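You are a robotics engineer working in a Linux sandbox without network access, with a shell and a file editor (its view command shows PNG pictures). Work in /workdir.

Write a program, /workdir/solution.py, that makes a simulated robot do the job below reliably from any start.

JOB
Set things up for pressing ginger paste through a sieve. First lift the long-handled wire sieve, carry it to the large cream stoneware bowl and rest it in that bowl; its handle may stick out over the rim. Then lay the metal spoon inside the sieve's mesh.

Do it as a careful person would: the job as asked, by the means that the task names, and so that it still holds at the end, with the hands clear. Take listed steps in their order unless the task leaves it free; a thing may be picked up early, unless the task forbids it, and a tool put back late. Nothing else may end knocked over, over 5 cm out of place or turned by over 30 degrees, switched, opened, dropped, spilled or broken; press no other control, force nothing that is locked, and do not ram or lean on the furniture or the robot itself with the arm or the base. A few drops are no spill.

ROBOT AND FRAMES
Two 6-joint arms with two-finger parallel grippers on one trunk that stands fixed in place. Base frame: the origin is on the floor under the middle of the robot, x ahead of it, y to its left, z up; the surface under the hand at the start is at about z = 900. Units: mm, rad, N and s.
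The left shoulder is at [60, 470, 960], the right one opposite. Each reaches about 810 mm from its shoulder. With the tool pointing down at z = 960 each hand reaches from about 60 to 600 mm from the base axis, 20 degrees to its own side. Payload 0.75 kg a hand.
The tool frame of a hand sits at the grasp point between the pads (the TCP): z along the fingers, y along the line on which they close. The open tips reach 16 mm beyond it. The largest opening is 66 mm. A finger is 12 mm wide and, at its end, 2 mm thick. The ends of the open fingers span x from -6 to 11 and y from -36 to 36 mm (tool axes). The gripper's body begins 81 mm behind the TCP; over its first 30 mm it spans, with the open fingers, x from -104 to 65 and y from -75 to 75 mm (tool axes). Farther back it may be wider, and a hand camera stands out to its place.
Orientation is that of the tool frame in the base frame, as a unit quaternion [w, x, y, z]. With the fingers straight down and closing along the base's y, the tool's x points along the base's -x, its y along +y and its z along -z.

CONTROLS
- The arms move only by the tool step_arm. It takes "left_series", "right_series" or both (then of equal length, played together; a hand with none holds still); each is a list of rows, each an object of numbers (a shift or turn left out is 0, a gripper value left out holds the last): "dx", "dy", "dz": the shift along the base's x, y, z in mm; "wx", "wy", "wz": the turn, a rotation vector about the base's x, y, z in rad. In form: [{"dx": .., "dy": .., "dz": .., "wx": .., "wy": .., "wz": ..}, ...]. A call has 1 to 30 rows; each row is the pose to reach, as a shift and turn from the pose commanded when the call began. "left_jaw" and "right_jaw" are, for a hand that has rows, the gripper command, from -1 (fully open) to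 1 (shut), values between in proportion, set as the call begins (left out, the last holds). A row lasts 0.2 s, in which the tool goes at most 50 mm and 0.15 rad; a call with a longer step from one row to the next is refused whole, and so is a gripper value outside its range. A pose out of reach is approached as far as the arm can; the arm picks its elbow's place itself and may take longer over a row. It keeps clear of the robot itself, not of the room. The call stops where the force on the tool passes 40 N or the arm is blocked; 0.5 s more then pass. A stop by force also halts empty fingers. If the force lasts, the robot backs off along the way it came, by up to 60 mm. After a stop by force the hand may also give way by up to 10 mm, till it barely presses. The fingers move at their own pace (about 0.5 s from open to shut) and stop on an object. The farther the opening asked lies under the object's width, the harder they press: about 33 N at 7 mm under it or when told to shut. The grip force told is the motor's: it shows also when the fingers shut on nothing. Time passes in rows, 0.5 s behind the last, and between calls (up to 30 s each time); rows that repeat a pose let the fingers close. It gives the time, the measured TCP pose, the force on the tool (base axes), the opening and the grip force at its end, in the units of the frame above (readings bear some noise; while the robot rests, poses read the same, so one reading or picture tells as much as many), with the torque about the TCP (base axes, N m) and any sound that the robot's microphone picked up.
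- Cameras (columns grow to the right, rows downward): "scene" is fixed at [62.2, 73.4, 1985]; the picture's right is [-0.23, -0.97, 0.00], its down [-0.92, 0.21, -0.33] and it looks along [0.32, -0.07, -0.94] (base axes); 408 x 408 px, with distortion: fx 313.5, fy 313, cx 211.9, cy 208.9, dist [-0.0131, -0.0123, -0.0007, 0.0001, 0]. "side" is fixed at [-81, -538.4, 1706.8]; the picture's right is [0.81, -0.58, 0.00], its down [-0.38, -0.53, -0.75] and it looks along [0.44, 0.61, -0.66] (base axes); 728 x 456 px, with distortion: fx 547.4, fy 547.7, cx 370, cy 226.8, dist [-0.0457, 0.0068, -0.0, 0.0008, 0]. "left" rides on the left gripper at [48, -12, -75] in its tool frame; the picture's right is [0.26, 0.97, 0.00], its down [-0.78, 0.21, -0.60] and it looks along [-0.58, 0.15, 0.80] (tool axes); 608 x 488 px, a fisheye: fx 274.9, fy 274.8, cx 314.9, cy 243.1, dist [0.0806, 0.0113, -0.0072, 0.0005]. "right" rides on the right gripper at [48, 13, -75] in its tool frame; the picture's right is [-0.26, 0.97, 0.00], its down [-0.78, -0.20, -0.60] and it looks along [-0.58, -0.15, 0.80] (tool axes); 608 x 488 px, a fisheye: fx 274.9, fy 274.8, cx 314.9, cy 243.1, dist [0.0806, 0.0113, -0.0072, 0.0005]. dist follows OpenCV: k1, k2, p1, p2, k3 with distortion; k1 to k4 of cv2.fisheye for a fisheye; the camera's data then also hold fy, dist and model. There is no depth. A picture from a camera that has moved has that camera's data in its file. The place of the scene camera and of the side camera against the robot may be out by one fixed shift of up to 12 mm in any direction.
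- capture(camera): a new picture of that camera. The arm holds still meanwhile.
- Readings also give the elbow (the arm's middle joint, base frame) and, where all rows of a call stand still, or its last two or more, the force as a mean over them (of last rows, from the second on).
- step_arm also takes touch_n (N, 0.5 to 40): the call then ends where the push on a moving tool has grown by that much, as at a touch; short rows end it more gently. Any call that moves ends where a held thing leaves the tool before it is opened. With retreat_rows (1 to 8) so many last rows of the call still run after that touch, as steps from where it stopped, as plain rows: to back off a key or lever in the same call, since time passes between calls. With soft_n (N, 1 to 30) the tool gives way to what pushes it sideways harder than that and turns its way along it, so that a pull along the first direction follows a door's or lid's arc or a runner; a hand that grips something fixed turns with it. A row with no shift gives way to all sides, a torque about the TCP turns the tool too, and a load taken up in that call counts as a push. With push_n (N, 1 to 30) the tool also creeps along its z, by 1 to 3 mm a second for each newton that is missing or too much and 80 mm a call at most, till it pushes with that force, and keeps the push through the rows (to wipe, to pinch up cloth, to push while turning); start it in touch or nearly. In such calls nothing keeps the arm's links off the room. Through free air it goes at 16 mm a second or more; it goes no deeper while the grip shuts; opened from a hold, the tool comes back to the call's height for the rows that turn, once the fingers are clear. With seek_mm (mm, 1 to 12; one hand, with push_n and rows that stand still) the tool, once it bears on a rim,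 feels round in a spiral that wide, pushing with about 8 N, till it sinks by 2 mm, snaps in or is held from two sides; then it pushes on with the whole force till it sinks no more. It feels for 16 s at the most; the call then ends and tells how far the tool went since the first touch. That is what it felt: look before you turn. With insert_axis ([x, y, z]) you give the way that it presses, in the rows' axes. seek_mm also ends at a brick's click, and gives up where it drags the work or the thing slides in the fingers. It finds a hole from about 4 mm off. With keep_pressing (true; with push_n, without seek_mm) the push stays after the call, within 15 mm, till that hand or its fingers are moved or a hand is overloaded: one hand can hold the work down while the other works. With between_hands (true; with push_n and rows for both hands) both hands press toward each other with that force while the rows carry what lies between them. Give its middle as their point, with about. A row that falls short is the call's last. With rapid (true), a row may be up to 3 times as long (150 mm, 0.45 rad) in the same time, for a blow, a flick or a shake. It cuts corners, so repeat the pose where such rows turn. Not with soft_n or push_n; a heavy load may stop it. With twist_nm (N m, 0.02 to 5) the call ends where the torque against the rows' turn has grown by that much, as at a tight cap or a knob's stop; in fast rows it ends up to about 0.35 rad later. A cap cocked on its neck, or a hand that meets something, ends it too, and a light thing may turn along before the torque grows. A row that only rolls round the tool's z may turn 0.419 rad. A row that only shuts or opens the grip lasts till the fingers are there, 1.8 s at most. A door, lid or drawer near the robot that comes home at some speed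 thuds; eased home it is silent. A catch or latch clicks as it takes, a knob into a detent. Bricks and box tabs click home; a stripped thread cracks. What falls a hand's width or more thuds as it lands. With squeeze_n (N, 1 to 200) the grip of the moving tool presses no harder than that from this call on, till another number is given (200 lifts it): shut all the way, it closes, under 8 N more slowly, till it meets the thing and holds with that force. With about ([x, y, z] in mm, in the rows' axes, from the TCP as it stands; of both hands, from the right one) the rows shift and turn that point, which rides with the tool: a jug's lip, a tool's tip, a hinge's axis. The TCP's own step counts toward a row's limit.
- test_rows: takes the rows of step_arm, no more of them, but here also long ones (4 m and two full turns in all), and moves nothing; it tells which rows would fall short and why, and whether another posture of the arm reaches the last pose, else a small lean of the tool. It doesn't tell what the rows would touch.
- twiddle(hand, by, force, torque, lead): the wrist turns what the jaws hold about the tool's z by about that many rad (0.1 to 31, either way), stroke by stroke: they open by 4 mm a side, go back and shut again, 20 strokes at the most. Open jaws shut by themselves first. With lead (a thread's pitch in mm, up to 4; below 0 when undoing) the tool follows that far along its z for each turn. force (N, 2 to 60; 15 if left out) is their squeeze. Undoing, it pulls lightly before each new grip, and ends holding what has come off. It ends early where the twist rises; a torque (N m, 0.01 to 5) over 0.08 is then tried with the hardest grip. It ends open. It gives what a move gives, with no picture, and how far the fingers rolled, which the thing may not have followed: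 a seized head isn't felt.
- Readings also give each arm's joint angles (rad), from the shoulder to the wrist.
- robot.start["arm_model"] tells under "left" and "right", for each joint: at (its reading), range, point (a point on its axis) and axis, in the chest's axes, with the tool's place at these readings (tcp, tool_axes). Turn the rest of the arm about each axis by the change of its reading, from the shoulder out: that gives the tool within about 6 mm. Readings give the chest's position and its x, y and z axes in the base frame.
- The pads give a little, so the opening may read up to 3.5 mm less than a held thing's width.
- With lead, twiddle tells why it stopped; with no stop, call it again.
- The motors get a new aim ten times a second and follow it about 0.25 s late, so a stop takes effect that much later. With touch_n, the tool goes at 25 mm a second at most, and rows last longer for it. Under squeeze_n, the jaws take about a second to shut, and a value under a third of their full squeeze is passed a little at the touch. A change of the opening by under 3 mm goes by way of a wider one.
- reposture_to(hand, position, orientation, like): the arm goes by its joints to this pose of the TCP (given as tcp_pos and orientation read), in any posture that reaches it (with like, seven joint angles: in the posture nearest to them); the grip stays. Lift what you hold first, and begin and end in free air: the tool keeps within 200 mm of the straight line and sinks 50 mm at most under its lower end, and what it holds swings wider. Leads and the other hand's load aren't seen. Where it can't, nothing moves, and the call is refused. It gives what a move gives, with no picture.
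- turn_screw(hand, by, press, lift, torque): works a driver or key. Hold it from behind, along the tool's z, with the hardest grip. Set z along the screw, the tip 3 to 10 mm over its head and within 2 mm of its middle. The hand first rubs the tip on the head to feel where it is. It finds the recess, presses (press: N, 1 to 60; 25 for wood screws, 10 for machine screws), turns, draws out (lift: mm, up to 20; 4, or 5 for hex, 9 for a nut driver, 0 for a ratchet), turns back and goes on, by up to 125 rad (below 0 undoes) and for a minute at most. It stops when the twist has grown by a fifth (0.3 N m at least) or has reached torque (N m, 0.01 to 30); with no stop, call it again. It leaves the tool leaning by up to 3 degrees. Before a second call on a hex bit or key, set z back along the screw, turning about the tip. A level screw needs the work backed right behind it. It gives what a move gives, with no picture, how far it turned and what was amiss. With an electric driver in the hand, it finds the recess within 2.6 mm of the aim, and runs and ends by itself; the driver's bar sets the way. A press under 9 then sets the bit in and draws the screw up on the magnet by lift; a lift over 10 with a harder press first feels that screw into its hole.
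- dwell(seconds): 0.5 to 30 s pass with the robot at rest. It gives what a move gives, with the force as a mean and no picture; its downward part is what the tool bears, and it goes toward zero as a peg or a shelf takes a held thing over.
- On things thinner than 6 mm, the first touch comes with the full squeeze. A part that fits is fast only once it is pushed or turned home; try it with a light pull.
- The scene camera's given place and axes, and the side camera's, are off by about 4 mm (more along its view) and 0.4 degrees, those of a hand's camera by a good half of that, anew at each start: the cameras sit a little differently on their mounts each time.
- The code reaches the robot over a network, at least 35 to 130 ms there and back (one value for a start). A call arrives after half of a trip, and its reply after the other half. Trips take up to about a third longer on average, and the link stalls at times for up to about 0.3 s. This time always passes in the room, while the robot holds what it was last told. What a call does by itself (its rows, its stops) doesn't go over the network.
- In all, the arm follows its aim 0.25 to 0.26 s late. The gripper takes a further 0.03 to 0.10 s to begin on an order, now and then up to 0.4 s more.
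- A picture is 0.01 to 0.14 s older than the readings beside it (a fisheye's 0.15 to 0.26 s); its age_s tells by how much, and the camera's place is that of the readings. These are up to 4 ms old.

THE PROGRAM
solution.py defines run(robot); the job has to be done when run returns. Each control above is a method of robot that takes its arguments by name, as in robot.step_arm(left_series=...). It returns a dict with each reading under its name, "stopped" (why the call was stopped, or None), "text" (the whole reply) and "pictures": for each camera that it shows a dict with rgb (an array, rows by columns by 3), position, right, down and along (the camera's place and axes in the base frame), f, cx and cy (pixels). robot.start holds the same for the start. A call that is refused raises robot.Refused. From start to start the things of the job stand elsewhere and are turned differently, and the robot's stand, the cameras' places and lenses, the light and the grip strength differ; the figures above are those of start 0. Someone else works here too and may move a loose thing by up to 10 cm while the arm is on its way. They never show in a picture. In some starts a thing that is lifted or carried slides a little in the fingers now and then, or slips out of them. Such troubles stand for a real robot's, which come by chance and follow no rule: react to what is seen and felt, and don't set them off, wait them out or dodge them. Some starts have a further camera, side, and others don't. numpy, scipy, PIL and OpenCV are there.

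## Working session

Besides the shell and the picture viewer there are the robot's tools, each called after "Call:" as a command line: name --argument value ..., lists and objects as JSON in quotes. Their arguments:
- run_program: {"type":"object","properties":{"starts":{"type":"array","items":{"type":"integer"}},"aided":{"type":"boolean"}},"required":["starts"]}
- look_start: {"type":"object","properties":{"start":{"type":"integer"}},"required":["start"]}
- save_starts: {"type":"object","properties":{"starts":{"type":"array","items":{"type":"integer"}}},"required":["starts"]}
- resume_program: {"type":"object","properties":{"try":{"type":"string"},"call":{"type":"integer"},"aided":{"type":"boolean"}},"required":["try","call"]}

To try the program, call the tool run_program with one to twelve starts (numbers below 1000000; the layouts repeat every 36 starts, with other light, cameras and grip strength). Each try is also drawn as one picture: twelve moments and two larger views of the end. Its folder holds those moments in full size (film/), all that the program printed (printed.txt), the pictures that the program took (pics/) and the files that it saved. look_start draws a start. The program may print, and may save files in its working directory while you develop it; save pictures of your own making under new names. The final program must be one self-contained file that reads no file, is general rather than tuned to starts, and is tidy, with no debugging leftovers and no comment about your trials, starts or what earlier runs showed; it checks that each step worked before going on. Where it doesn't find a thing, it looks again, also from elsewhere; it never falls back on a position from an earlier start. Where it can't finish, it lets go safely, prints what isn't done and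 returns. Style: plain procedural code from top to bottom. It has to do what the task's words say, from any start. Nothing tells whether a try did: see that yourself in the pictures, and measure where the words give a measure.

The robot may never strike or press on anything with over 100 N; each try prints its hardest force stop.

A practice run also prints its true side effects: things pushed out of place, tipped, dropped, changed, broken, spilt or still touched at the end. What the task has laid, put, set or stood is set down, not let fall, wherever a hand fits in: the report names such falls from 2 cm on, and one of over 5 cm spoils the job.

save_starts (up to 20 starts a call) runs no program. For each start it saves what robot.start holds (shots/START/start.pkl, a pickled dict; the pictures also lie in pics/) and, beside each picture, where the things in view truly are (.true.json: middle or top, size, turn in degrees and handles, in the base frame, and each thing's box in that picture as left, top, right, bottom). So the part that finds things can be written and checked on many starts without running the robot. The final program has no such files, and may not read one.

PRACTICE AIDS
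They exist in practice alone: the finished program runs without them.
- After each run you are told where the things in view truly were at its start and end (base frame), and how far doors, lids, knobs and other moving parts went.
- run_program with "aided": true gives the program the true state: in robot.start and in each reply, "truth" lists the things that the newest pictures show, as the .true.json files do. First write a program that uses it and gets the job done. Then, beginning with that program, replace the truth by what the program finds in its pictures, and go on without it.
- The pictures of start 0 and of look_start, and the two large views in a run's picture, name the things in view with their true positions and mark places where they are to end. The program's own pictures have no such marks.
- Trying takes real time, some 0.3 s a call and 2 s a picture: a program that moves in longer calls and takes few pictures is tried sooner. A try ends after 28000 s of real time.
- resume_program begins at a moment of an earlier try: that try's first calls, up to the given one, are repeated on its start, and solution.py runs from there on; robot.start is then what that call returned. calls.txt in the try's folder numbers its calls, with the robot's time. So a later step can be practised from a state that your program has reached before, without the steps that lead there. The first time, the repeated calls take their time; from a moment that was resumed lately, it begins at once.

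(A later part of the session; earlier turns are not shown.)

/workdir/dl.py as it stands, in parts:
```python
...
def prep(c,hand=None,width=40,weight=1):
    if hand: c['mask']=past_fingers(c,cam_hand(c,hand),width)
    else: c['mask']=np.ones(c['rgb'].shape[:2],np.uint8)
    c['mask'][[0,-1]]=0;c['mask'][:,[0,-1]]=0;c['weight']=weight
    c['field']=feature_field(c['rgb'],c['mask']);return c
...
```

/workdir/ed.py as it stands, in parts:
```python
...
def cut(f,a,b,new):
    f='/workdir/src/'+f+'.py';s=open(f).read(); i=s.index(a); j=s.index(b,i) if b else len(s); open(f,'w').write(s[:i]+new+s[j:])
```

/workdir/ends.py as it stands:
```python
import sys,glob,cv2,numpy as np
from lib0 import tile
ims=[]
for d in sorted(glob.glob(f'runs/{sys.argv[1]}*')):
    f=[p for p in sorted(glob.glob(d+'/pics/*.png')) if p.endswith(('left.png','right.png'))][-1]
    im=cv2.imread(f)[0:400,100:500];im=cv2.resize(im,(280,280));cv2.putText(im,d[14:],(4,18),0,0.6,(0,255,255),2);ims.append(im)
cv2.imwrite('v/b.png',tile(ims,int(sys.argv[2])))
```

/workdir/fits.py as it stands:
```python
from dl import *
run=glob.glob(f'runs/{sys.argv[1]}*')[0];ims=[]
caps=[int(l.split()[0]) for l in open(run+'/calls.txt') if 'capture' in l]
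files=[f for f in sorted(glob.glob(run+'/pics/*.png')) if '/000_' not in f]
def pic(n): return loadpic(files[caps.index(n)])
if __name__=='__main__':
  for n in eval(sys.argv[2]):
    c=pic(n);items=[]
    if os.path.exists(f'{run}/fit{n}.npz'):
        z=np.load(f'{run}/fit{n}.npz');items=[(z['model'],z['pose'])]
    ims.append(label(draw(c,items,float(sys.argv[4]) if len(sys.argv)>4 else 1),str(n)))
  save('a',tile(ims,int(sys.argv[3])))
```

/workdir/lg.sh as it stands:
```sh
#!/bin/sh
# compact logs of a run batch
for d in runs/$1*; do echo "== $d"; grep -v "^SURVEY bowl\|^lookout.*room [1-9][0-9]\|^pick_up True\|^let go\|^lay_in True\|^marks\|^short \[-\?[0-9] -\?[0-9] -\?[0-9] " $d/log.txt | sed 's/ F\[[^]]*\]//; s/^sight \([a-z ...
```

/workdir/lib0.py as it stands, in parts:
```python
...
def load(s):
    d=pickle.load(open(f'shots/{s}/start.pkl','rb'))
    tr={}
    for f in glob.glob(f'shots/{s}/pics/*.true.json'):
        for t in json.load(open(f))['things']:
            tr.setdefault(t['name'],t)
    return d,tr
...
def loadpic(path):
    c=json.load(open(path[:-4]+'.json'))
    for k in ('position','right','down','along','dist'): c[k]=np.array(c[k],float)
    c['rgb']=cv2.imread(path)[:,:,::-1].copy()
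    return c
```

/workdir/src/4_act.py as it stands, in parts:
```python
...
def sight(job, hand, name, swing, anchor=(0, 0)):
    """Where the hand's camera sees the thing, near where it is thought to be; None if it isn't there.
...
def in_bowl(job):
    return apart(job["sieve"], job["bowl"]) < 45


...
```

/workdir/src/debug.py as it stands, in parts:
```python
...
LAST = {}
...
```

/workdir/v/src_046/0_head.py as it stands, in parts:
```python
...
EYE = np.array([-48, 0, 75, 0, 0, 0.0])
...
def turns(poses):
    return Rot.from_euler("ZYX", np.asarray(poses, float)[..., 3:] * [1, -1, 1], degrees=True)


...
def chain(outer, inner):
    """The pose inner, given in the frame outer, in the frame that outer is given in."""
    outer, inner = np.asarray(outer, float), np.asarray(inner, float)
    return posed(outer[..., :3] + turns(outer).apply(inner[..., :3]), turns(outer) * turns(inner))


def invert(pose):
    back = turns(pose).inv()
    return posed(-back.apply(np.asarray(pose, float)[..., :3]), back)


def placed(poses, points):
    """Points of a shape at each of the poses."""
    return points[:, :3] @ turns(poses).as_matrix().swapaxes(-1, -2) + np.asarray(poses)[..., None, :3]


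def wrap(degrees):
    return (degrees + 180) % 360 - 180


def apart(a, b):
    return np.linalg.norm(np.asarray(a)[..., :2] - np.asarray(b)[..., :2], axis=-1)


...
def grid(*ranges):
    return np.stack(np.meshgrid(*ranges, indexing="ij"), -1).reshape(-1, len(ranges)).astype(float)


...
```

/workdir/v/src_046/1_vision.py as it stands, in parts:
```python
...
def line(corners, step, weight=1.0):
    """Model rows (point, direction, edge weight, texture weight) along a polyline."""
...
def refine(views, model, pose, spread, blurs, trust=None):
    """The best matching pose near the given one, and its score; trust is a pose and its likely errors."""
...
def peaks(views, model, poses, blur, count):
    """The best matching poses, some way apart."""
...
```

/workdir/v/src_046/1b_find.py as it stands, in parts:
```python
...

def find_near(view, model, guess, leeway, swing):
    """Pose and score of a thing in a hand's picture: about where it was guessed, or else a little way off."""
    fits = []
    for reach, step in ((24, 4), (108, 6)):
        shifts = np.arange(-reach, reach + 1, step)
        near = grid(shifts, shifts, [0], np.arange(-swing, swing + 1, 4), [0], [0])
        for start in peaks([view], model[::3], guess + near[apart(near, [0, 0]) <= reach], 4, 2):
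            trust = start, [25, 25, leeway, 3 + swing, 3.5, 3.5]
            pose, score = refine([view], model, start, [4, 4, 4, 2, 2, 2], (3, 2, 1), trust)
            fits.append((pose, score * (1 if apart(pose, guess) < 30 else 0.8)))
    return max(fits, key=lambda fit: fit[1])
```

Call:
run_program --starts '[2019,2044,2051,2018,2030,2031,2038,2040]' --aided true

```text
start 2019: the program ran to its end; ended at 246 s after 142 calls; force stops 0; side effects: none; picture: runs/051_start2019/film.png
truly, at the start (base frame, mm): sieve middle [450.0, -30.0, 946.0], turned -90.0 degrees; stoneware mixing bowl middle [450.0, 309.0, 962.0], turned -83.0 degrees; spoon middle [630.0, 70.0, 909.0], turned 0.0 degrees; batter tub lid middle [523.0, -335.0, 1105.0], turned -90.0 degrees; batter tub middle [523.0, -335.0, 1003.0], turned -90.0 degrees; spare tub lid middle [677.0, -509.0, 1107.0], turned -90.0 degrees; spare tub middle [677.0, -512.0, 1004.0], turned -90.0 degrees
truly, at the end (base frame, mm): sieve middle [400.0, 384.0, 991.0], turned 127.0 degrees; stoneware mixing bowl middle [451.0, 309.0, 962.0], turned -84.0 degrees; spoon middle [424.0, 359.0, 985.0], turned -52.0 degrees; batter tub lid middle [523.0, -335.0, 1105.0], turned -90.0 degrees; batter tub middle [523.0, -335.0, 1003.0], turned -90.0 degrees; spare tub lid middle [677.0, -509.0, 1107.0], turned -90.0 degrees
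truly, parts that move: hand soap pump slides from 0 (shut) to 12 (open) mm: -0 at the start, -0 to -0 on the way, -0 at the end; front lid clip turns from 0 (shut) to 110 (open) degrees: 0 at the start, 0 to 0 on the way, 0 at the end; left lid clip turns from 0 (shut) to 110 (open) degrees: 0 at the start, 0 to 0 on the way, 0 at the end
Done: the sieve rests in the bowl and the spoon lies in its mesh.

start 2044: the program ran to its end; ended at 547 s after 263 calls; force stops 0; side effects: none; picture: runs/051_start2044/film.png
truly, at the start (base frame, mm): sieve middle [400.0, -80.0, 946.0], turned -90.0 degrees; stoneware mixing bowl middle [450.0, 220.0, 962.0], turned -90.0 degrees; spoon middle [635.0, 99.0, 909.0], turned -87.0 degrees; batter tub lid middle [473.0, -385.0, 1105.0], turned -90.0 degrees; batter tub middle [473.0, -385.0, 1003.0], turned -90.0 degrees; spare tub lid middle [627.0, -559.0, 1107.0], turned -90.0 degrees; spare tub middle [627.0, -562.0, 1004.0], turned -90.0 degrees; yellow citrus reamer middle [574.0, -187.0, 1030.0], turned -90.0 degrees; juicer cup middle [566.0, -186.0, 961.0], turned -90.0 degrees
truly, at the end (base frame, mm): sieve middle [398.0, 294.0, 991.0], turned 125.0 degrees; stoneware mixing bowl middle [450.0, 220.0, 962.0], turned -91.0 degrees; spoon middle [410.0, 253.0, 984.0], turned -33.0 degrees; batter tub lid middle [473.0, -385.0, 1105.0], turned -90.0 degrees; batter tub middle [473.0, -385.0, 1003.0], turned -90.0 degrees; spare tub lid middle [627.0, -559.0, 1107.0], turned -90.0 degrees; spare tub middle [627.0, -562.0, 1004.0], turned -90.0 degrees
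truly, parts that move: hand soap pump slides from 0 (shut) to 12 (open) mm: -0 at the start, -0 to -0 on the way, -0 at the end; front lid clip turns from 0 (shut) to 110 (open) degrees: 0 at the start, 0 to 0 on the way, 0 at the end; right lid clip turns from 0 (shut) to 110 (open) degrees: 0 at the start, 0 to 0 on the way, 0 at the end; left lid clip turns from 0 (shut) to 110 (open) degrees: 0 at the start, 0 to 0 on the way, 0 at the end
Done: the sieve rests in the bowl and the spoon lies in its mesh.

start 2051: the program ran to its end; ended at 244 s after 140 calls; force stops 0; side effects: none; picture: runs/051_start2051/film.png
truly, at the start (base frame, mm): sieve middle [400.0, -80.0, 946.0], turned -90.0 degrees; stoneware mixing bowl middle [418.0, 252.0, 962.0], turned -84.0 degrees; spoon middle [580.0, 20.0, 909.0], turned 0.0 degrees; batter tub lid middle [473.0, -385.0, 1105.0], turned -90.0 degrees; batter tub middle [473.0, -385.0, 1003.0], turned -90.0 degrees; spare tub lid middle [627.0, -559.0, 1107.0], turned -90.0 degrees; spare tub middle [627.0, -562.0, 1004.0], turned -90.0 degrees; yellow citrus reamer middle [574.0, -187.0, 1030.0], turned -90.0 degrees; juicer cup middle [566.0, -186.0, 961.0], turned -90.0 degrees
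truly, at the end (base frame, mm): sieve middle [366.0, 326.0, 990.0], turned 126.0 degrees; stoneware mixing bowl middle [418.0, 253.0, 962.0], turned -84.0 degrees; spoon middle [388.0, 306.0, 986.0], turned -47.0 degrees; batter tub lid middle [473.0, -385.0, 1105.0], turned -90.0 degrees; batter tub middle [473.0, -385.0, 1003.0], turned -90.0 degrees; spare tub lid middle [627.0, -559.0, 1107.0], turned -90.0 degrees; spare tub middle [627.0, -562.0, 1004.0], turned -90.0 degrees
truly, parts that move: hand soap pump slides from 0 (shut) to 12 (open) mm: -0 at the start, -0 to -0 on the way, -0 at the end; front lid clip turns from 0 (shut) to 110 (open) degrees: 0 at the start, 0 to 0 on the way, 0 at the end; left lid clip turns from 0 (shut) to 110 (open) degrees: 0 at the start, 0 to 0 on the way, 0 at the end
Done: the sieve rests in the bowl and the spoon lies in its mesh.

start 2018: the program ran to its end; ended at 278 s after 149 calls; force stops 0; side effects: none; picture: runs/051_start2018/film.png
truly, at the start (base frame, mm): sieve middle [400.0, -180.0, 946.0], turned -90.0 degrees; stoneware mixing bowl middle [450.0, 120.0, 962.0], turned -90.0 degrees; spoon middle [569.0, -116.0, 909.0], turned 63.0 degrees; yellow citrus reamer middle [574.0, -287.0, 1030.0], turned -90.0 degrees; batter tub lid middle [473.0, -485.0, 1105.0], turned -90.0 degrees; juicer cup middle [566.0, -287.0, 961.0], turned -90.0 degrees
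truly, at the end (base frame, mm): sieve middle [380.0, 64.0, 990.0], turned -142.0 degrees; stoneware mixing bowl middle [450.0, 119.0, 962.0], turned -89.0 degrees; spoon middle [398.0, 91.0, 985.0], turned 11.0 degrees; batter tub lid middle [473.0, -485.0, 1105.0], turned -90.0 degrees; batter tub middle [473.0, -485.0, 1003.0], turned -90.0 degrees; spare tub lid middle [627.0, -659.0, 1107.0], turned -90.0 degrees; yellow citrus reamer middle [574.0, -287.0, 1030.0], turned -90.0 degrees
truly, parts that move: hand soap pump slides from 0 (shut) to 12 (open) mm: -0 at the start, -0 to -0 on the way, -0 at the end; front lid clip turns from 0 (shut) to 110 (open) degrees: 0 at the start, 0 to 0 on the way, 0 at the end; left lid clip turns from 0 (shut) to 110 (open) degrees: 0 at the start, 0 to 0 on the way, 0 at the end
Done: the sieve rests in the bowl and the spoon lies in its mesh.

start 2030: the program ran to its end; ended at 281 s after 151 calls; force stops 0; side effects: none; picture: runs/051_start2030/film.png
truly, at the start (base frame, mm): sieve middle [400.0, -180.0, 946.0], turned -90.0 degrees; stoneware mixing bowl middle [450.0, 120.0, 962.0], turned -90.0 degrees; spoon middle [642.0, -52.0, 909.0], turned 5.0 degrees; batter tub lid middle [473.0, -485.0, 1105.0], turned -90.0 degrees; yellow citrus reamer middle [574.0, -287.0, 1030.0], turned -90.0 degrees; juicer cup middle [566.0, -286.0, 961.0], turned -90.0 degrees; batter tub middle [473.0, -485.0, 1003.0], turned -90.0 degrees; gold jar lid middle [694.0, -203.0, 1022.0], turned -70.0 degrees
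truly, at the end (base frame, mm): sieve middle [388.0, 69.0, 988.0], turned -139.0 degrees; stoneware mixing bowl middle [450.0, 120.0, 962.0], turned -90.0 degrees; spoon middle [411.0, 92.0, 986.0], turned 23.0 degrees; batter tub lid middle [473.0, -485.0, 1105.0], turned -90.0 degrees; batter tub middle [473.0, -485.0, 1003.0], turned -90.0 degrees; spare tub lid middle [627.0, -659.0, 1107.0], turned -90.0 degrees; yellow citrus reamer middle [574.0, -287.0, 1030.0], turned -90.0 degrees
truly, parts that move: hand soap pump slides from 0 (shut) to 12 (open) mm: -0 at the start, -0 to -0 on the way, -0 at the end; front lid clip turns from 0 (shut) to 110 (open) degrees: 0 at the start, 0 to 0 on the way, 0 at the end; left lid clip turns from 0 (shut) to 110 (open) degrees: 0 at the start, 0 to 0 on the way, 0 at the end
Done: the sieve rests in the bowl and the spoon lies in its mesh.

start 2031: the program ran to its end; ended at 501 s after 250 calls; force stops 0; side effects: none; picture: runs/051_start2031/film.png
truly, at the start (base frame, mm): sieve middle [400.0, -180.0, 946.0], turned -90.0 degrees; stoneware mixing bowl middle [408.0, 153.0, 962.0], turned 91.0 degrees; spoon middle [646.0, 28.0, 909.0], turned 155.0 degrees; batter tub lid middle [473.0, -485.0, 1105.0], turned -90.0 degrees; batter tub middle [473.0, -485.0, 1003.0], turned -90.0 degrees; yellow citrus reamer middle [574.0, -287.0, 1030.0], turned -90.0 degrees; spare tub lid middle [627.0, -659.0, 1107.0], turned -90.0 degrees; juicer cup middle [566.0, -286.0, 961.0], turned -90.0 degrees; spare tub middle [627.0, -662.0, 1004.0], turned -90.0 degrees
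truly, at the end (base frame, mm): sieve middle [347.0, 86.0, 991.0], turned -130.0 degrees; stoneware mixing bowl middle [408.0, 153.0, 962.0], turned 91.0 degrees; spoon middle [354.0, 120.0, 987.0], turned 52.0 degrees; batter tub lid middle [473.0, -485.0, 1105.0], turned -90.0 degrees; batter tub middle [473.0, -485.0, 1003.0], turned -90.0 degrees; spare tub lid middle [627.0, -659.0, 1107.0], turned -90.0 degrees; yellow citrus reamer middle [574.0, -287.0, 1030.0], turned -90.0 degrees
truly, parts that move: hand soap pump slides from 0 (shut) to 12 (open) mm: -0 at the start, -0 to -0 on the way, -0 at the end; front lid clip turns from 0 (shut) to 110 (open) degrees: 0 at the start, 0 to 0 on the way, 0 at the end; left lid clip turns from 0 (shut) to 110 (open) degrees: 0 at the start, 0 to 0 on the way, 0 at the end
Done: the sieve rests in the bowl and the spoon lies in its mesh.

start 2038: the program ran to its end; ended at 570 s after 281 calls; force stops 0; side effects: none; picture: runs/051_start2038/film.png
truly, at the start (base frame, mm): sieve middle [350.0, -130.0, 946.0], turned -90.0 degrees; stoneware mixing bowl middle [400.0, 170.0, 962.0], turned -90.0 degrees; spoon middle [641.0, 9.0, 909.0], turned 163.0 degrees; batter tub lid middle [423.0, -435.0, 1105.0], turned -90.0 degrees; batter tub middle [423.0, -435.0, 1003.0], turned -90.0 degrees; spare tub lid middle [577.0, -609.0, 1107.0], turned -90.0 degrees; spare tub middle [577.0, -612.0, 1004.0], turned -90.0 degrees; yellow citrus reamer middle [524.0, -237.0, 1030.0], turned -90.0 degrees; juicer cup middle [516.0, -236.0, 961.0], turned -90.0 degrees; steel milk jug middle [619.0, -286.0, 947.0], turned -150.0 degrees
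truly, at the end (base frame, mm): sieve middle [352.0, 250.0, 990.0], turned 125.0 degrees; stoneware mixing bowl middle [397.0, 172.0, 962.0], turned -93.0 degrees; spoon middle [366.0, 225.0, 986.0], turned -59.0 degrees; batter tub lid middle [423.0, -435.0, 1105.0], turned -90.0 degrees; batter tub middle [423.0, -435.0, 1003.0], turned -90.0 degrees; spare tub lid middle [577.0, -609.0, 1107.0], turned -90.0 degrees; spare tub middle [577.0, -612.0, 1004.0], turned -90.0 degrees; yellow citrus reamer middle [524.0, -237.0, 1030.0], turned -90.0 degrees
truly, parts that move: hand soap pump slides from 0 (shut) to 12 (open) mm: -0 at the start, -0 to -0 on the way, -0 at the end; front lid clip turns from 0 (shut) to 110 (open) degrees: 0 at the start, 0 to 0 on the way, 0 at the end; right lid clip turns from 0 (shut) to 110 (open) degrees: 0 at the start, 0 to 0 on the way, 0 at the end; left lid clip turns from 0 (shut) to 110 (open) degrees: 0 at the start, 0 to 0 on the way, 0 at the end
Done: the sieve rests in the bowl and the spoon lies in its mesh.

start 2040: the program ran to its end; ended at 450 s after 245 calls; force stops 0; side effects: none; picture: runs/051_start2040/film.png
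truly, at the start (base frame, mm): sieve middle [350.0, -130.0, 946.0], turned -90.0 degrees; stoneware mixing bowl middle [400.0, 170.0, 962.0], turned -90.0 degrees; spoon middle [516.0, -69.0, 909.0], turned 60.0 degrees; batter tub lid middle [423.0, -435.0, 1105.0], turned -90.0 degrees; batter tub middle [423.0, -435.0, 1003.0], turned -90.0 degrees; spare tub lid middle [577.0, -609.0, 1107.0], turned -90.0 degrees; spare tub middle [577.0, -612.0, 1004.0], turned -90.0 degrees; yellow citrus reamer middle [524.0, -237.0, 1030.0], turned -90.0 degrees; juicer cup middle [516.0, -236.0, 961.0], turned -90.0 degrees; steel milk jug middle [619.0, -286.0, 947.0], turned -150.0 degrees
truly, at the end (base frame, mm): sieve middle [354.0, 250.0, 990.0], turned 126.0 degrees; stoneware mixing bowl middle [399.0, 172.0, 962.0], turned -92.0 degrees; spoon middle [371.0, 222.0, 985.0], turned -56.0 degrees; batter tub lid middle [423.0, -435.0, 1105.0], turned -90.0 degrees; batter tub middle [423.0, -435.0, 1003.0], turned -90.0 degrees; spare tub lid middle [577.0, -609.0, 1107.0], turned -90.0 degrees; spare tub middle [577.0, -612.0, 1004.0], turned -90.0 degrees; yellow citrus reamer middle [524.0, -237.0, 1030.0], turned -90.0 degrees
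truly, parts that move: hand soap pump slides from 0 (shut) to 12 (open) mm: -0 at the start, -0 to -0 on the way, -0 at the end; front lid clip turns from 0 (shut) to 110 (open) degrees: 0 at the start, 0 to 0 on the way, 0 at the end; left lid clip turns from 0 (shut) to 110 (open) degrees: 0 at the start, 0 to 0 on the way, 0 at the end
Done: the sieve rests in the bowl and the spoon lies in its mesh.
```

```bash
cd /workdir && rm -rf v/src_051 && cp -r src v/src_051 && ./lg.sh 051_start2044 "PLAN\|STOP\|SOUND\|False\|dragged\|END" ; for s in 2031 2038 2040; do ./lg.sh 051_start$s "PLAN\|STOP\|SOUND\|pick_up\|dragged\|END\|see\|light"; done; OMP_NUM_THREADS=1 python ends.py 051 4
```

```text
== runs/051_start2044
PLAN sieve cost 4.5 right [63 -53 -14 -125 14 -19] via [401 1 980 -172 -6 0]
PLAN sieve cost 7.9 left [-63 -53 -14 140 28 -21] via [399 -58 980 174 -6 0]
PLAN sieve cost 8.3 left [-63 -53 -14 140 28 -21] via [403 -64 980 171 -6 0]
PLAN sieve cost 10.0 left [-63 -53 -14 140 28 -21] via [412 -53 980 170 -6 0]
PLAN sieve cost 9.4 right [41 -71 -14 -140 28 -21] via [416 -27 980 -177 -6 0]
PLAN sieve cost 0.9 left [116 0 -7 180 25 0] via None
follow False 0.76 | 0.71 held [98 0 -12 176 42 7] pic 142
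PLAN spoon cost 15.3 right [79 -28 15 110 56 0] via [503 75 889 -83 5 -15]
dragged t378 r [516 -0 954 26 42 -0] w4.6 g0 spoon [548 81 900 -70 0 4]
PLAN spoon cost 7.8 right [59 2 16 97 52 -0] via [431 30 902 -68 2 -16]
dragged t440 r [474 -15 960 28 38 1] w5.0 g0 spoon [424 22 900 -74 -2 17]
PLAN spoon cost 2.1 left [10 0 16 10 16 14] via None
follow False 0.57 | 0.73 held [16 8 -5 14 -7 -95] pic 240
END sieve [437 235 997 124 17 -3] spoon [410 253 975 -33 -49 48] bowl [450 220]
== runs/051_start2031
PLAN sieve cost 3.2 right [116 0 -7 180 25 0] via None
  see bowl 0.62 err [1 -9 3 0 1 -0] pic 16
  see sieve 0.47 err [-0 -10 0 -2 2 -1] pic 19
  see sieve 0.29 err [46 154 0 16 5 -0] pic 25
PLAN sieve cost 6.4 right [116 0 -7 180 4 0] via None
  see bowl 0.63 err [1 -9 3 0 0 -0] pic 38
  see sieve 0.42 err [4 -8 0 -2 -0 -3] pic 42
  see sieve 0.43 err [2 -2 0 -1 -0 1] pic 48
light t95 r [375 -292 957 89 10 -1] w21.8 g10
PLAN spoon cost 11.3 right [64 12 15 -96 56 0] via [561 -67 899 154 2 16]
  see spoon 0.49 err [-5 -7 -2 2 2 -1] pic 85
dragged t187 r [514 -24 958 59 42 -0] w3.4 g0 spoon [645 26 900 151 -2 17]
PLAN spoon cost 11.6 right [63 12 15 -89 56 0] via [552 -68 901 149 -0 16]
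  see spoon 0.48 err [-4 -10 -2 2 4 -9] pic 109
dragged t247 r [515 -28 958 60 42 -1] w4.5 g0 spoon [610 -28 901 148 -4 177]
PLAN spoon cost 7.6 right [59 -5 18 -87 44 0] via [512 -120 905 146 -1 16]
  see spoon 0.35 err [0 -9 -2 9 1 -177] pic 135
dragged t312 r [485 -82 967 58 30 -0] w4.8 g0 spoon [510 -120 901 156 -4 177]
PLAN spoon cost 3.9 right [10 0 16 180 16 0] via [410 -108 900 -67 0 0]
  see spoon 0.53 err [-0 -3 -2 -1 2 -175] pic 164
  see spoon 0.52 err [1 -3 -2 -2 -2 -176] pic 168
PLAN spoon cost 1.1 left [10 0 16 0 36 0] via None
  see sieve 0.30 err [-12 -3 1 -2 4 -3] pic 202
  see spoon 0.37 err [-15 18 -3 -6 1 -173] pic 206
  see spoon 0.33 err [-3 23 -4 -2 0 -170] pic 213
  see spoon 0.39 err [-1 16 -3 -0 -0 -173] pic 219
END sieve [392 141 997 -130 17 2] spoon [354 120 978 52 -54 51] bowl [408 153]
== runs/051_start2038
PLAN sieve cost 4.8 right [116 0 -7 180 25 0] via None
  see bowl 0.60 err [-0 3 8 1 3 1] pic 15
  see sieve 0.45 err [5 -5 0 -2 2 -1] pic 18
  see sieve 0.30 err [-1 -3 0 0 2 -1] pic 23
PLAN sieve cost 7.0 right [41 -71 -14 -140 28 -21] via [348 -87 980 169 -6 0]
  see sieve 0.46 err [5 -6 -12 -21 3 1] pic 34
PLAN sieve cost 7.6 left [-41 -71 -14 -35 14 19] via [352 -100 980 -92 -6 0]
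  see sieve 0.65 err [1 3 0 1 -3 1] pic 45
  see sieve 0.45 err [102 -17 7 12 -20 -6] pic 51
PLAN sieve cost 12.9 left [-14 -81 -14 -20 28 21] via [354 -80 980 -96 -6 0]
  see sieve 0.62 err [1 1 0 -0 -2 0] pic 65
  see sieve 0.48 err [100 4 3 20 -14 -4] pic 70
PLAN sieve cost 12.7 right [63 -53 -14 -125 14 -19] via [347 -69 980 175 -6 0]
  see sieve 0.48 err [10 -3 0 -2 3 1] pic 81
  see sieve 0.39 err [2 1 0 -0 1 0] pic 85
PLAN sieve cost 0.9 left [116 0 -7 180 22 0] via None
  see bowl 0.50 err [12 9 -4 1 -1 0] pic 113
  see sieve 0.30 err [18 -5 -4 2 13 4] pic 116
  see sieve 0.33 err [24 -13 -4 -0 9 2] pic 120
light t261 l [235 -70 939 -7 43 7] w25.8 g11
light t268 l [242 -68 931 -8 43 7] w23.3 g11
light t276 l [247 -68 923 -8 43 7] w21.8 g12
PLAN spoon cost 7.6 right [61 -3 16 -110 52 -0] via [525 -64 899 159 5 15]
  see spoon 0.51 err [6 2 1 -4 -3 -7] pic 168
dragged t372 r [504 -16 962 50 38 -0] w3.4 g0 spoon [533 -65 900 164 -2 17]
PLAN spoon cost 4.1 right [10 0 16 190 32 0] via [353 -68 900 -63 0 0]
  see spoon 0.46 err [12 4 -0 -3 -3 -14] pic 193
  see spoon 0.40 err [15 4 -1 -2 -3 -19] pic 197
PLAN spoon cost 0.7 left [10 0 16 0 32 0] via None
  see sieve 0.33 err [5 8 -1 4 -0 -0] pic 234
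  see spoon 0.50 err [1 1 -1 0 -1 2] pic 238
  see spoon 0.40 err [-5 1 -2 -1 -0 -1] pic 245
END sieve [391 191 996 124 17 -3] spoon [366 225 977 -59 -54 54] bowl [397 172]
== runs/051_start2040
PLAN sieve cost 3.9 right [116 0 -7 180 25 0] via None
  see bowl 0.63 err [-3 -7 -1 2 -2 0] pic 16
  see sieve 0.49 err [-3 6 0 -1 -4 -2] pic 19
  see sieve 0.33 err [1 6 0 2 -4 -3] pic 25
PLAN sieve cost 7.5 left [14 -81 -14 -0 28 21] via [378 -81 980 -102 -6 0]
  see sieve 0.51 err [3 -3 0 -1 -2 0] pic 36
  see sieve 0.53 err [-2 -1 0 1 -3 0] pic 42
PLAN sieve cost 5.1 right [41 -71 -14 -145 14 -19] via [356 -77 980 177 -6 0]
  see sieve 0.45 err [-3 1 -0 -1 -3 -4] pic 72
  see sieve 0.34 err [0 -2 -0 0 -1 -2] pic 76
PLAN sieve cost 1.3 left [116 0 -7 180 31 0] via None
  see bowl 0.53 err [8 7 -1 1 -2 0] pic 108
  see sieve 0.43 err [8 2 0 -1 -3 -4] pic 111
  see sieve 0.46 err [15 3 0 -1 -3 -5] pic 115
light t224 l [255 -68 959 0 37 3] w21.7 g10
PLAN spoon cost 4.0 right [10 0 16 0 24 0] via [368 -90 900 -53 0 0]
  see spoon 0.50 err [-1 2 -2 -0 3 -2] pic 156
  see spoon 0.45 err [1 2 -2 -1 1 -0] pic 162
PLAN spoon cost 0.7 left [10 0 16 0 32 0] via None
  see sieve 0.34 err [5 6 0 -0 1 2] pic 198
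  see spoon 0.45 err [6 0 -1 -0 0 -17] pic 203
  see spoon 0.41 err [6 -1 -3 -0 1 -20] pic 207
END sieve [394 191 996 126 17 -3] spoon [371 222 976 -56 -53 54] bowl [399 172]
```

```bash
cd /workdir && ./lg.sh 051_start2044 | head -32; ./lg.sh 051_start2038 | head -16;  ./lg.sh 051_start2040 | head -12; OMP_NUM_THREADS=1 python fits.py 051_start2038 "[23,34,51,70]" 2
```

```text
== runs/051_start2044
SURVEY spoon 0.44 [-2 2 3 -0]
PLAN sieve cost 4.5 right [63 -53 -14 -125 14 -19] via [401 1 980 -172 -6 0]
  see sieve 0.46 err [-4 -6 0 -1 1 -2] pic 15
  see sieve 0.29 err [13 151 0 2 12 -4] pic 19
short [0 0 12 1 -1 -2] of [343 -109 1180 146 20 -23]
SURVEY spoon 0.43 [-2 2 3 -0]
PLAN sieve cost 7.9 left [-63 -53 -14 140 28 -21] via [399 -58 980 174 -6 0]
  see sieve 0.63 err [-4 -8 0 8 -4 1] pic 30
  see sieve 0.45 err [119 6 1 53 -17 1] pic 35
short [5 -8 -17 -1 1 2] of [343 67 1180 66 22 -36]
SURVEY spoon 0.45 [-2 2 3 -0]
PLAN sieve cost 8.3 left [-63 -53 -14 140 28 -21] via [403 -64 980 171 -6 0]
  see sieve 0.63 err [-6 -8 0 8 -3 1] pic 48
  see sieve 0.45 err [105 3 3 45 -18 -2] pic 53
short [2 -8 -16 -1 1 2] of [342 68 1180 66 23 -36]
SURVEY spoon 0.45 [-2 2 3 -0]
PLAN sieve cost 10.0 left [-63 -53 -14 140 28 -21] via [412 -53 980 170 -6 0]
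  see sieve 0.60 err [1 -6 0 4 -2 -1] pic 64
  see sieve 0.46 err [105 -1 4 50 -18 1] pic 69
SURVEY spoon 0.45 [-2 2 3 -0]
PLAN sieve cost 9.4 right [41 -71 -14 -140 28 -21] via [416 -27 980 -177 -6 0]
  see sieve 0.40 err [-7 -6 0 1 0 -4] pic 81
  see sieve 0.37 err [-3 -1 0 -0 -1 -4] pic 85
sq200 in hand [39 -72 -10 -143 30 -17] sieve [981 -89 -7 3] t206 r [396 -84 963 132 34 -25] w2.6 g33
route room 2 top 1155
touch True t225 r [368 36 967 44 28 -20] w2.6 g33 dz -0
SURVEY spoon 0.44 [-2 2 3 -0]
PLAN sieve cost 0.9 left [116 0 -7 180 25 0] via None
rest cost 0.2 [442 246 998 125 31 0] hand [386 327 1044 -55 12 0]
  see bowl 0.53 err [9 4 -1 0 -1 -0] pic 117
  see sieve 0.45 err [3 -4 -0 0 -4 0] pic 120
== runs/051_start2038
SURVEY spoon 0.63 [-5 1 -4 -0]
PLAN sieve cost 4.8 right [116 0 -7 180 25 0] via None
rest cost 8.2 [384 161 998 -130 19 0] hand [317 80 1023 50 24 0]
  see bowl 0.60 err [-0 3 8 1 3 1] pic 15
  see sieve 0.45 err [5 -5 0 -2 2 -1] pic 18
  see sieve 0.30 err [-1 -3 0 0 2 -1] pic 23
SURVEY spoon 0.64 [-8 2 -4 -0]
PLAN sieve cost 7.0 right [41 -71 -14 -140 28 -21] via [348 -87 980 169 -6 0]
  see sieve 0.46 err [5 -6 -12 -21 3 1] pic 34
SURVEY spoon 0.64 [-8 1 -4 -0]
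PLAN sieve cost 7.6 left [-41 -71 -14 -35 14 19] via [352 -100 980 -92 -6 0]
  see sieve 0.65 err [1 3 0 1 -3 1] pic 45
  see sieve 0.45 err [102 -17 7 12 -20 -6] pic 51
SURVEY spoon 0.63 [-8 1 -4 -0]
PLAN sieve cost 12.9 left [-14 -81 -14 -20 28 21] via [354 -80 980 -96 -6 0]
== runs/051_start2040
SURVEY spoon 0.53 [7 8 -2 -0]
PLAN sieve cost 3.9 right [116 0 -7 180 25 0] via None
rest cost 7.6 [390 155 998 -135 19 0] hand [315 80 1023 45 24 0]
  see bowl 0.63 err [-3 -7 -1 2 -2 0] pic 16
  see sieve 0.49 err [-3 6 0 -1 -4 -2] pic 19
  see sieve 0.33 err [1 6 0 2 -4 -3] pic 25
SURVEY spoon 0.48 [7 7 -2 -0]
PLAN sieve cost 7.5 left [14 -81 -14 -0 28 21] via [378 -81 980 -102 -6 0]
  see sieve 0.51 err [3 -3 0 -1 -2 0] pic 36
  see sieve 0.53 err [-2 -1 0 1 -3 0] pic 42
sq200 in hand [15 -79 -15 -2 27 21] sieve [980 -87 -5 -0] t87 l [330 -110 964 -89 22 20] w4.4 g32
```

View /workdir/v/a.png

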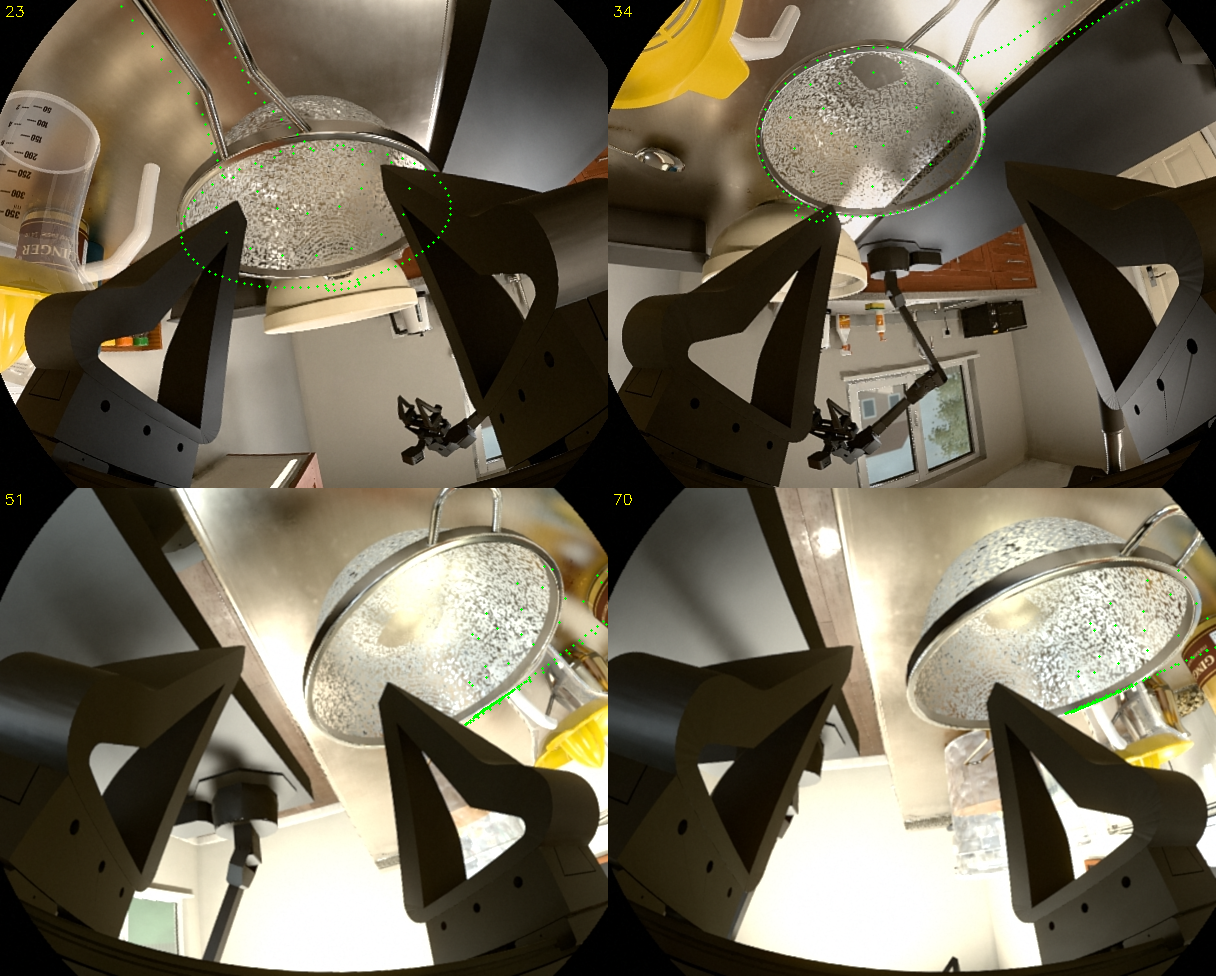

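```bash
cd /workdir && head -24 runs/051_start2038/log.txt | cut -c1-220; sed -n 1,40p runs/051_start2038/calls.txt | cut -c1-200
```

```text
SURVEY bowl 1.69 [-5 4 0 0] | sieve_in_bowl 0.32 [18 -74 -173 22] | sieve 0.39 [-5 4 -1 0] | rea 2.0[518 -235] | jar 0.5[641 -149] | bot 0.2[672 -88] | tub 0.8[406 -430] | pan 1.9[663 251]
SURVEY spoon 0.63 [-5 1 -4 -0]
PLAN sieve cost 4.8 right [116 0 -7 180 25 0] via None
rest cost 8.2 [384 161 998 -130 19 0] hand [317 80 1023 50 24 0]
lookout [335 103 1114 50 43 1] room 38
sight bowl 0.60 [400 173 1033 1 3 1] err [-0 3 8 1 3 1] pic 15
marks bowl 0.76 [5 3 0 0] | bowl 0.61 [-9 -3 0 0]
lookout [349 -180 1077 89 30 0] room 38
sight sieve 0.45 [355 -73 980 -92 -4 -1] err [5 -5 0 -2 2 -1] pic 18
sight sieve 0.30 [368 -128 980 -90 -4 -1] err [-1 -3 0 0 2 -1] pic 23
SURVEY bowl 1.69 [-5 3 0 0] | sieve_in_bowl 0.32 [-2 -16 -173 22] | sieve 0.46 [-6 4 -0 0] | rea 2.0[520 -233] | jar 0.6[640 -148] | bot 0.2[671 -87] | tub 0.9[816 -158] | pan 1.9[663 250]
SURVEY spoon 0.64 [-8 2 -4 -0]
PLAN sieve cost 7.0 right [41 -71 -14 -140 28 -21] via [348 -87 980 169 -6 0]
lookout [396 -214 1077 132 30 0] room 38
sight sieve 0.46 [374 -131 968 -111 -3 1] err [5 -6 -12 -21 3 1] pic 34
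SURVEY bowl 1.69 [-5 3 0 0] | sieve_in_bowl 0.32 [-2 -16 -173 22] | sieve 0.45 [-6 4 -0 0] | rea 2.0[519 -234] | jar 0.6[640 -149] | bot 0.2[673 -86] | tub 0.9[785 -162] | pan 1.9[664 250]
SURVEY spoon 0.64 [-8 1 -4 -0]
PLAN sieve cost 7.6 left [-41 -71 -14 -35 14 19] via [352 -100 980 -92 -6 0]
lookout [328 -47 1076 -105 30 1] room 38
sight sieve 0.65 [370 -122 980 -89 -9 1] err [1 3 0 1 -3 1] pic 45
sight sieve 0.45 [471 -142 987 -78 -27 -6] err [102 -17 7 12 -20 -6] pic 51
SURVEY bowl 1.69 [-5 3 0 0] | sieve_in_bowl 0.32 [-2 -16 -173 22] | sieve 0.45 [-6 4 -0 0] | rea 2.0[520 -234] | jar 0.6[640 -149] | bot 0.2[670 -88] | tub 0.8[413 -431] | pan 1.8[663 249]
SURVEY spoon 0.63 [-8 1 -4 -0]
PLAN sieve cost 12.9 left [-14 -81 -14 -20 28 21] via [354 -80 980 -96 -6 0]
1 1.2 s step_arm
2 3.0 s step_arm
3 4.3 s step_arm
4 6.3 s step_arm
5 6.5 s capture
6 6.6 s capture
7 8.1 s capture
8 8.4 s capture
9 18.0 s step_arm
10 19.5 s step_arm
11 26.0 s step_arm
12 27.2 s step_arm
13 27.3 s capture
14 27.5 s capture
15 28.1 s capture
16 31.8 s step_arm
17 32.8 s step_arm
18 32.9 s capture
19 35.5 s step_arm
20 37.0 s step_arm
21 38.1 s step_arm
22 39.1 s step_arm
23 39.3 s capture
24 43.8 s step_arm
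25 46.5 s step_arm
26 46.6 s capture
27 46.8 s capture
28 48.4 s capture
29 48.7 s capture
30 61.3 s step_arm
31 62.7 s step_arm
32 67.4 s step_arm
33 68.5 s step_arm
34 68.6 s capture
35 72.1 s step_arm
36 76.0 s step_arm
37 76.1 s capture
38 76.3 s capture
39 78.0 s capture
40 78.2 s capture
```

```bash
cd /workdir && cat dl.py && cat > t_elev.py <<'E'
from dl import *
np.set_printoptions(precision=0)
rows=[]
for f in sorted(glob.glob('runs/0[345]*/fit*.npz')):
    d=np.load(f)
    if 'hand' not in d or np.isnan(d['truth']).any(): continue
    n=int(os.path.basename(f)[3:-4]); eye=chain(d['hand'],EYE)
    e=placed(invert(d['pose']),eye[None,:3])[0]; el=np.degrees(np.arctan2(e[2],np.hypot(e[0],e[1])))
    rows.append((str(d['name']),el,apart(d['pose'],d['truth']),f))
for name in ('sieve','spoon','bowl'):
    R=[r for r in rows if r[0]==name]
    good=np.array([r[1] for r in R if r[2]<35]); print(name,len(R),'good elev pct',np.percentile(good,[0,2,10,50]))
    for r in R:
        if r[2]>=35: print('   bad el %.0f err %.0f'%r[1:3],r[3])
E
OMP_NUM_THREADS=1 python t_elev.py
```

```text
import sys,time,re,json,glob,os
exec(''.join(open(f'/workdir/src/{n}.py').read() for n in('0_head','1_vision','1b_find','2_plan')))
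from lib0 import load,tile,save,loadpic
cv2.setNumThreads(1)
np.set_printoptions(suppress=True,precision=1,linewidth=190)
MOUNT={'right':([48,13,-75],[-0.26,0.97,0],[-0.58,-0.15,0.80]),'left':([48,-12,-75],[0.26,0.97,0],[-0.58,0.15,0.80])}
def cam_hand(c,hand):
    p,r,a=[np.array(v,float) for v in MOUNT[hand]]
    R=Rot.align_vectors([c['right'],c['along']],[r,a])[0]
    return posed(c['position']-R.apply(p),R*TOOL_DOWN)
def prep(c,hand=None,width=40,weight=1):
    if hand: c['mask']=past_fingers(c,cam_hand(c,hand),width)
    else: c['mask']=np.ones(c['rgb'].shape[:2],np.uint8)
    c['mask'][[0,-1]]=0;c['mask'][:,[0,-1]]=0;c['weight']=weight
    c['field']=feature_field(c['rgb'],c['mask']);return c
def draw(c,items,sc=1,mask=True):
    im=c['rgb'].copy()
    if mask and 'mask' in c: im[(cv2.dilate(c['mask'],np.ones((3,3)))-c['mask'])>0]=(0,160,255)
    im=cv2.resize(im,None,fx=sc,fy=sc,interpolation=cv2.INTER_CUBIC if sc>1 else cv2.INTER_AREA).copy()
    for model,pose in items:
        if pose is None: continue
        u,v=project(c,placed(pose,model))
        for a,b,w in zip(u,v,model[:,6]+model[:,7] if model.shape[1]>6 else np.ones(len(u))): cv2.circle(im,(int((a+.5)*sc),int((b+.5)*sc)),1,(0,255,0) if w>0 else (255,0,0),-1)
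    return im
def label(im,t):
    cv2.putText(im,t,(4,16),0,0.5,(0,0,0),3);cv2.putText(im,t,(4,16),0,0.5,(255,255,0),1);return im
sieve 205 good elev pct [21. 22. 24. 40.]
   bad el 10 err 203 runs/039_start136/fit20.npz
   bad el -2 err 87 runs/049_start1043/fit19.npz
   bad el 13 err 161 runs/051_start2031/fit25.npz
   bad el 1 err 104 runs/051_start2038/fit51.npz
   bad el 1 err 100 runs/051_start2038/fit70.npz
   bad el 9 err 152 runs/051_start2044/fit19.npz
   bad el -2 err 119 runs/051_start2044/fit35.npz
   bad el -2 err 105 runs/051_start2044/fit53.npz
   bad el -2 err 105 runs/051_start2044/fit69.npz
spoon 190 good elev pct [17. 24. 32. 45.]
   bad el 63 err 197 runs/034_start136/fit160.npz
   bad el 54 err 187 runs/034_start136/fit181.npz
   bad el 40 err 232 runs/034_start136/fit188.npz
   bad el 50 err 178 runs/034_start136/fit208.npz
   bad el 53 err 169 runs/034_start136/fit242.npz
   bad el 48 err 254 runs/034_start136/fit278.npz
   bad el 60 err 109 runs/037_start136/fit313.npz
   bad el 31 err 116 runs/037_start136/fit333.npz
   bad el 25 err 88 runs/037_start136/fit340.npz
   bad el 40 err 123 runs/037_start136/fit435.npz
   bad el 73 err 95 runs/037_start136/fit453.npz
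   bad el 44 err 138 runs/037_start136/fit482.npz
   bad el 65 err 377 runs/048_start1017/fit115.npz
   bad el 64 err 379 runs/048_start1017/fit97.npz
   bad el 36 err 41 runs/051_start2018/fit114.npz
   bad el 36 err 43 runs/051_start2018/fit119.npz
bowl 38 good elev pct [28. 30. 32. 34.]
```

```bash
cd /workdir && cat > e_tmp.py <<'E'
from ed import *
cut('1b_find','def find_near(',None,'''def find_near(view, model, guess, leeway, swing):
    """Pose and score of a thing in a hand's picture: about where it was guessed, or else a little way off.

    Seen edge-on, a model would match any line, so such poses don't count.
    """
    fits = []
    for reach, step, turn in {(24, 4, 0), (24, 4, swing), (108, 6, swing)}:
        shifts = np.arange(-reach, reach + 1, step)
        near = grid(shifts, shifts, [0], np.arange(-turn, turn + 1, 4), [0], [0])
        near = guess + near[(apart(near, [0, 0]) <= reach) & ~edge_on(view, guess + near)]
        for start in peaks([view], model[::3], near, 4, 2) if len(near) else []:
            trust = start, [25, 25, leeway, 3 + turn, 3.5, 3.5]
            pose, score = refine([view], model, start, [4, 4, 4, 2, 2, 2], (3, 2, 1), trust)
            close = apart(pose, guess) < 30 and abs(pose[3] - guess[3]) < max(swing, 15)
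            fits.append((pose, 0 if edge_on(view, pose) else score if close else 0.8 * score))
    return max(fits, key=lambda fit: fit[1], default=(guess, 0))
''') if False else None
E
cat ed.py; ./lg.sh 051_start2018 | sed -n 12,30p;  OMP_NUM_THREADS=1 python fits.py 051_start2018 "[114,119]" 2
```

```text
def sub(f,a,b):
    f='/workdir/src/'+f+'.py';s=open(f).read(); assert s.count(a)==1,(f,a,s.count(a)); open(f,'w').write(s.replace(a,b))
def cut(f,a,b,new):
    f='/workdir/src/'+f+'.py';s=open(f).read(); i=s.index(a); j=s.index(b,i) if b else len(s); open(f,'w').write(s[:i]+new+s[j:])
route room 7 top 1185
short [-14 -25 1 -3 10 6] of [353 36 1165 35 22 -0]
follow False 0.74 | 0.75 held [117 6 -12 175 45 2] pic 40
touch True t79 r [352 36 1038 35 23 0] w22.5 g11 dz 8
SURVEY spoon 0.68 [-8 -8 -4 -0]
PLAN spoon cost 7.4 right [10 0 16 0 24 0] via [393 -143 900 -70 0 0]
  see spoon 0.55 err [-3 -10 -2 -2 1 -4] pic 62
  see spoon 0.44 err [-4 -9 -2 -3 -1 -0] pic 69
touch True t137 r [569 -115 914 59 24 0] w42.1 g0 dz -2
shut t141 r [569 -112 914 59 25 0] w3.9 g33
touch True t163 r [401 -152 920 -71 24 1] w0.8 g33 dz 4
SURVEY spoon 0.76 [-10 -11 -0 2]
PLAN spoon cost 4.3 left [-12 0 16 20 40 0] via None
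rest cost 0.7 [394 86 982 29 -35 0] hand [393 86 1002 29 5 0]
  see sieve 0.34 err [2 -18 1 -5 1 -2] pic 105
  see spoon 0.44 err [3 -24 2 -2 8 -14] pic 108
route room 8 top 1141
  see spoon 0.37 err [-3 -41 0 -4 5 -17] pic 114
  see spoon 0.35 err [-1 -43 -2 -4 3 -17] pic 119
```

View /workdir/v/a.png

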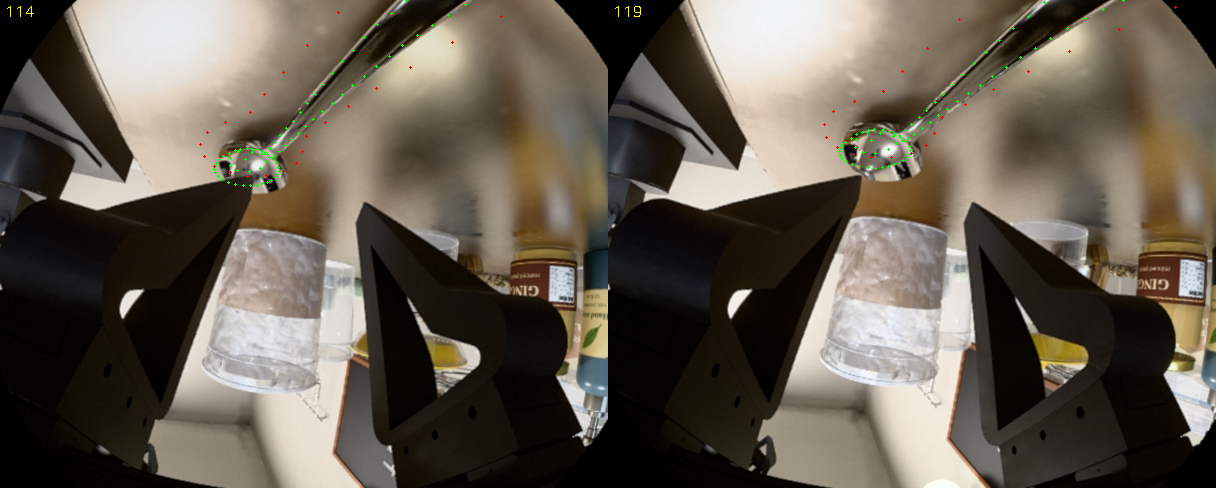

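```bash
cd /workdir && cat > e_tmp.py <<'E'
from ed import *
cut('1b_find','def find_near(',None,'''def edge_on(view, poses):
    """Seen from so low an angle, a flat model would match any line."""
    eye = turns(poses).inv().apply(view["position"] - poses[..., :3])
    return eye[..., 2] < 0.25 * np.linalg.norm(eye, axis=-1)


def find_near(view, model, guess, leeway, swing):
    """Pose and score of a thing in a hand's picture: about where it was guessed, or else a little way off."""
    fits = [(guess, 0)]
    for reach, step, turn in sorted({(24, 4, 0), (24, 4, swing), (108, 6, swing)}):
        shifts = np.arange(-reach, reach + 1, step)
        near = grid(shifts, shifts, [0], np.arange(-turn, turn + 1, 4), [0], [0])
        near = guess + near[(apart(near, [0, 0]) <= reach) & ~edge_on(view, guess + near)]
        for start in peaks([view], model[::3], near, 4, 2) if len(near) else ():
            trust = start, [25, 25, leeway, 3 + swing, 3.5, 3.5]
            pose, score = refine([view], model, start, [4, 4, 4, 2, 2, 2], (3, 2, 1), trust)
            as_guessed = apart(pose, guess) < 30 and abs(pose[3] - guess[3]) < 18
            fits.append((pose, score * (0 if edge_on(view, pose) else 1 if as_guessed else 0.8)))
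    return max(fits, key=lambda fit: fit[1])
''')
E
python e_tmp.py; cat > t_sight.py <<'E'
from dl import *
exec(open('src/3_move.py').read()); exec(open('src/4_act.py').read())
from multiprocessing import Pool
np.set_printoptions(precision=0)
_fn=find_near; LAST=[]
def find_near(*a):
    r=_fn(*a); LAST.append(r); return r
def one(f):
    global picture
    d=np.load(f); n=int(os.path.basename(f)[3:-4]); name=str(d['name']); cam=str(d['cam']); R=os.path.dirname(f)
    if name!=sys.argv[2] or np.isnan(d['truth']).any(): return
    files=sorted(glob.glob(R+'/pics/*_%s.png'%cam)); eye=chain(d['hand'],EYE)[:3]
    c=min((loadpic(p) for p in files if abs(int(os.path.basename(p)[:3])-n)<2 or 'resum' in sys.argv),key=lambda c:np.linalg.norm(c['position']-eye),default=None)
    if c is None or np.linalg.norm(c['position']-eye)>30: return
    view=prep(c,cam,float(d['width'])); picture=lambda job,h:view
    job={name:d['guess'],'bowl':d['bowl']}; job.setdefault('sieve',d['bowl']); del LAST[:]
    sw={'sieve':16 if in_bowl(job) else 12,'spoon':32 if d['width']>60 else 0,'bowl':0}[name]
    r=sight(job,cam,name,sw); p,s=max(LAST,key=lambda t:t[1])
    old=wrap(d['pose']-d['truth']); new=wrap(p-d['truth'])
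    flag=apart(old,new)>8 or abs(old[3]-new[3])>5 or r is None or apart(d['guess'],p)>30
    return '%s%s %d guess err %s old %s new %s %.2f %s'%('!' if flag else ' ',R[5:],n,wrap(d['guess']-d['truth'])[[0,1,3]],old,new,s,'None' if r is None else '')
F=sum((sorted(glob.glob('runs/%s*/fit*.npz'%r)) for r in sys.argv[1].split(',')),[])
O=[o for o in Pool(2).map(one,F) if o]
print(len(O),'fits'); print('\n'.join(o for o in O if o[0]=='!'))
E
OMP_NUM_THREADS=1 timeout 570 python t_sight.py 039,045,046,051 sieve
```

```text
2 fits
```

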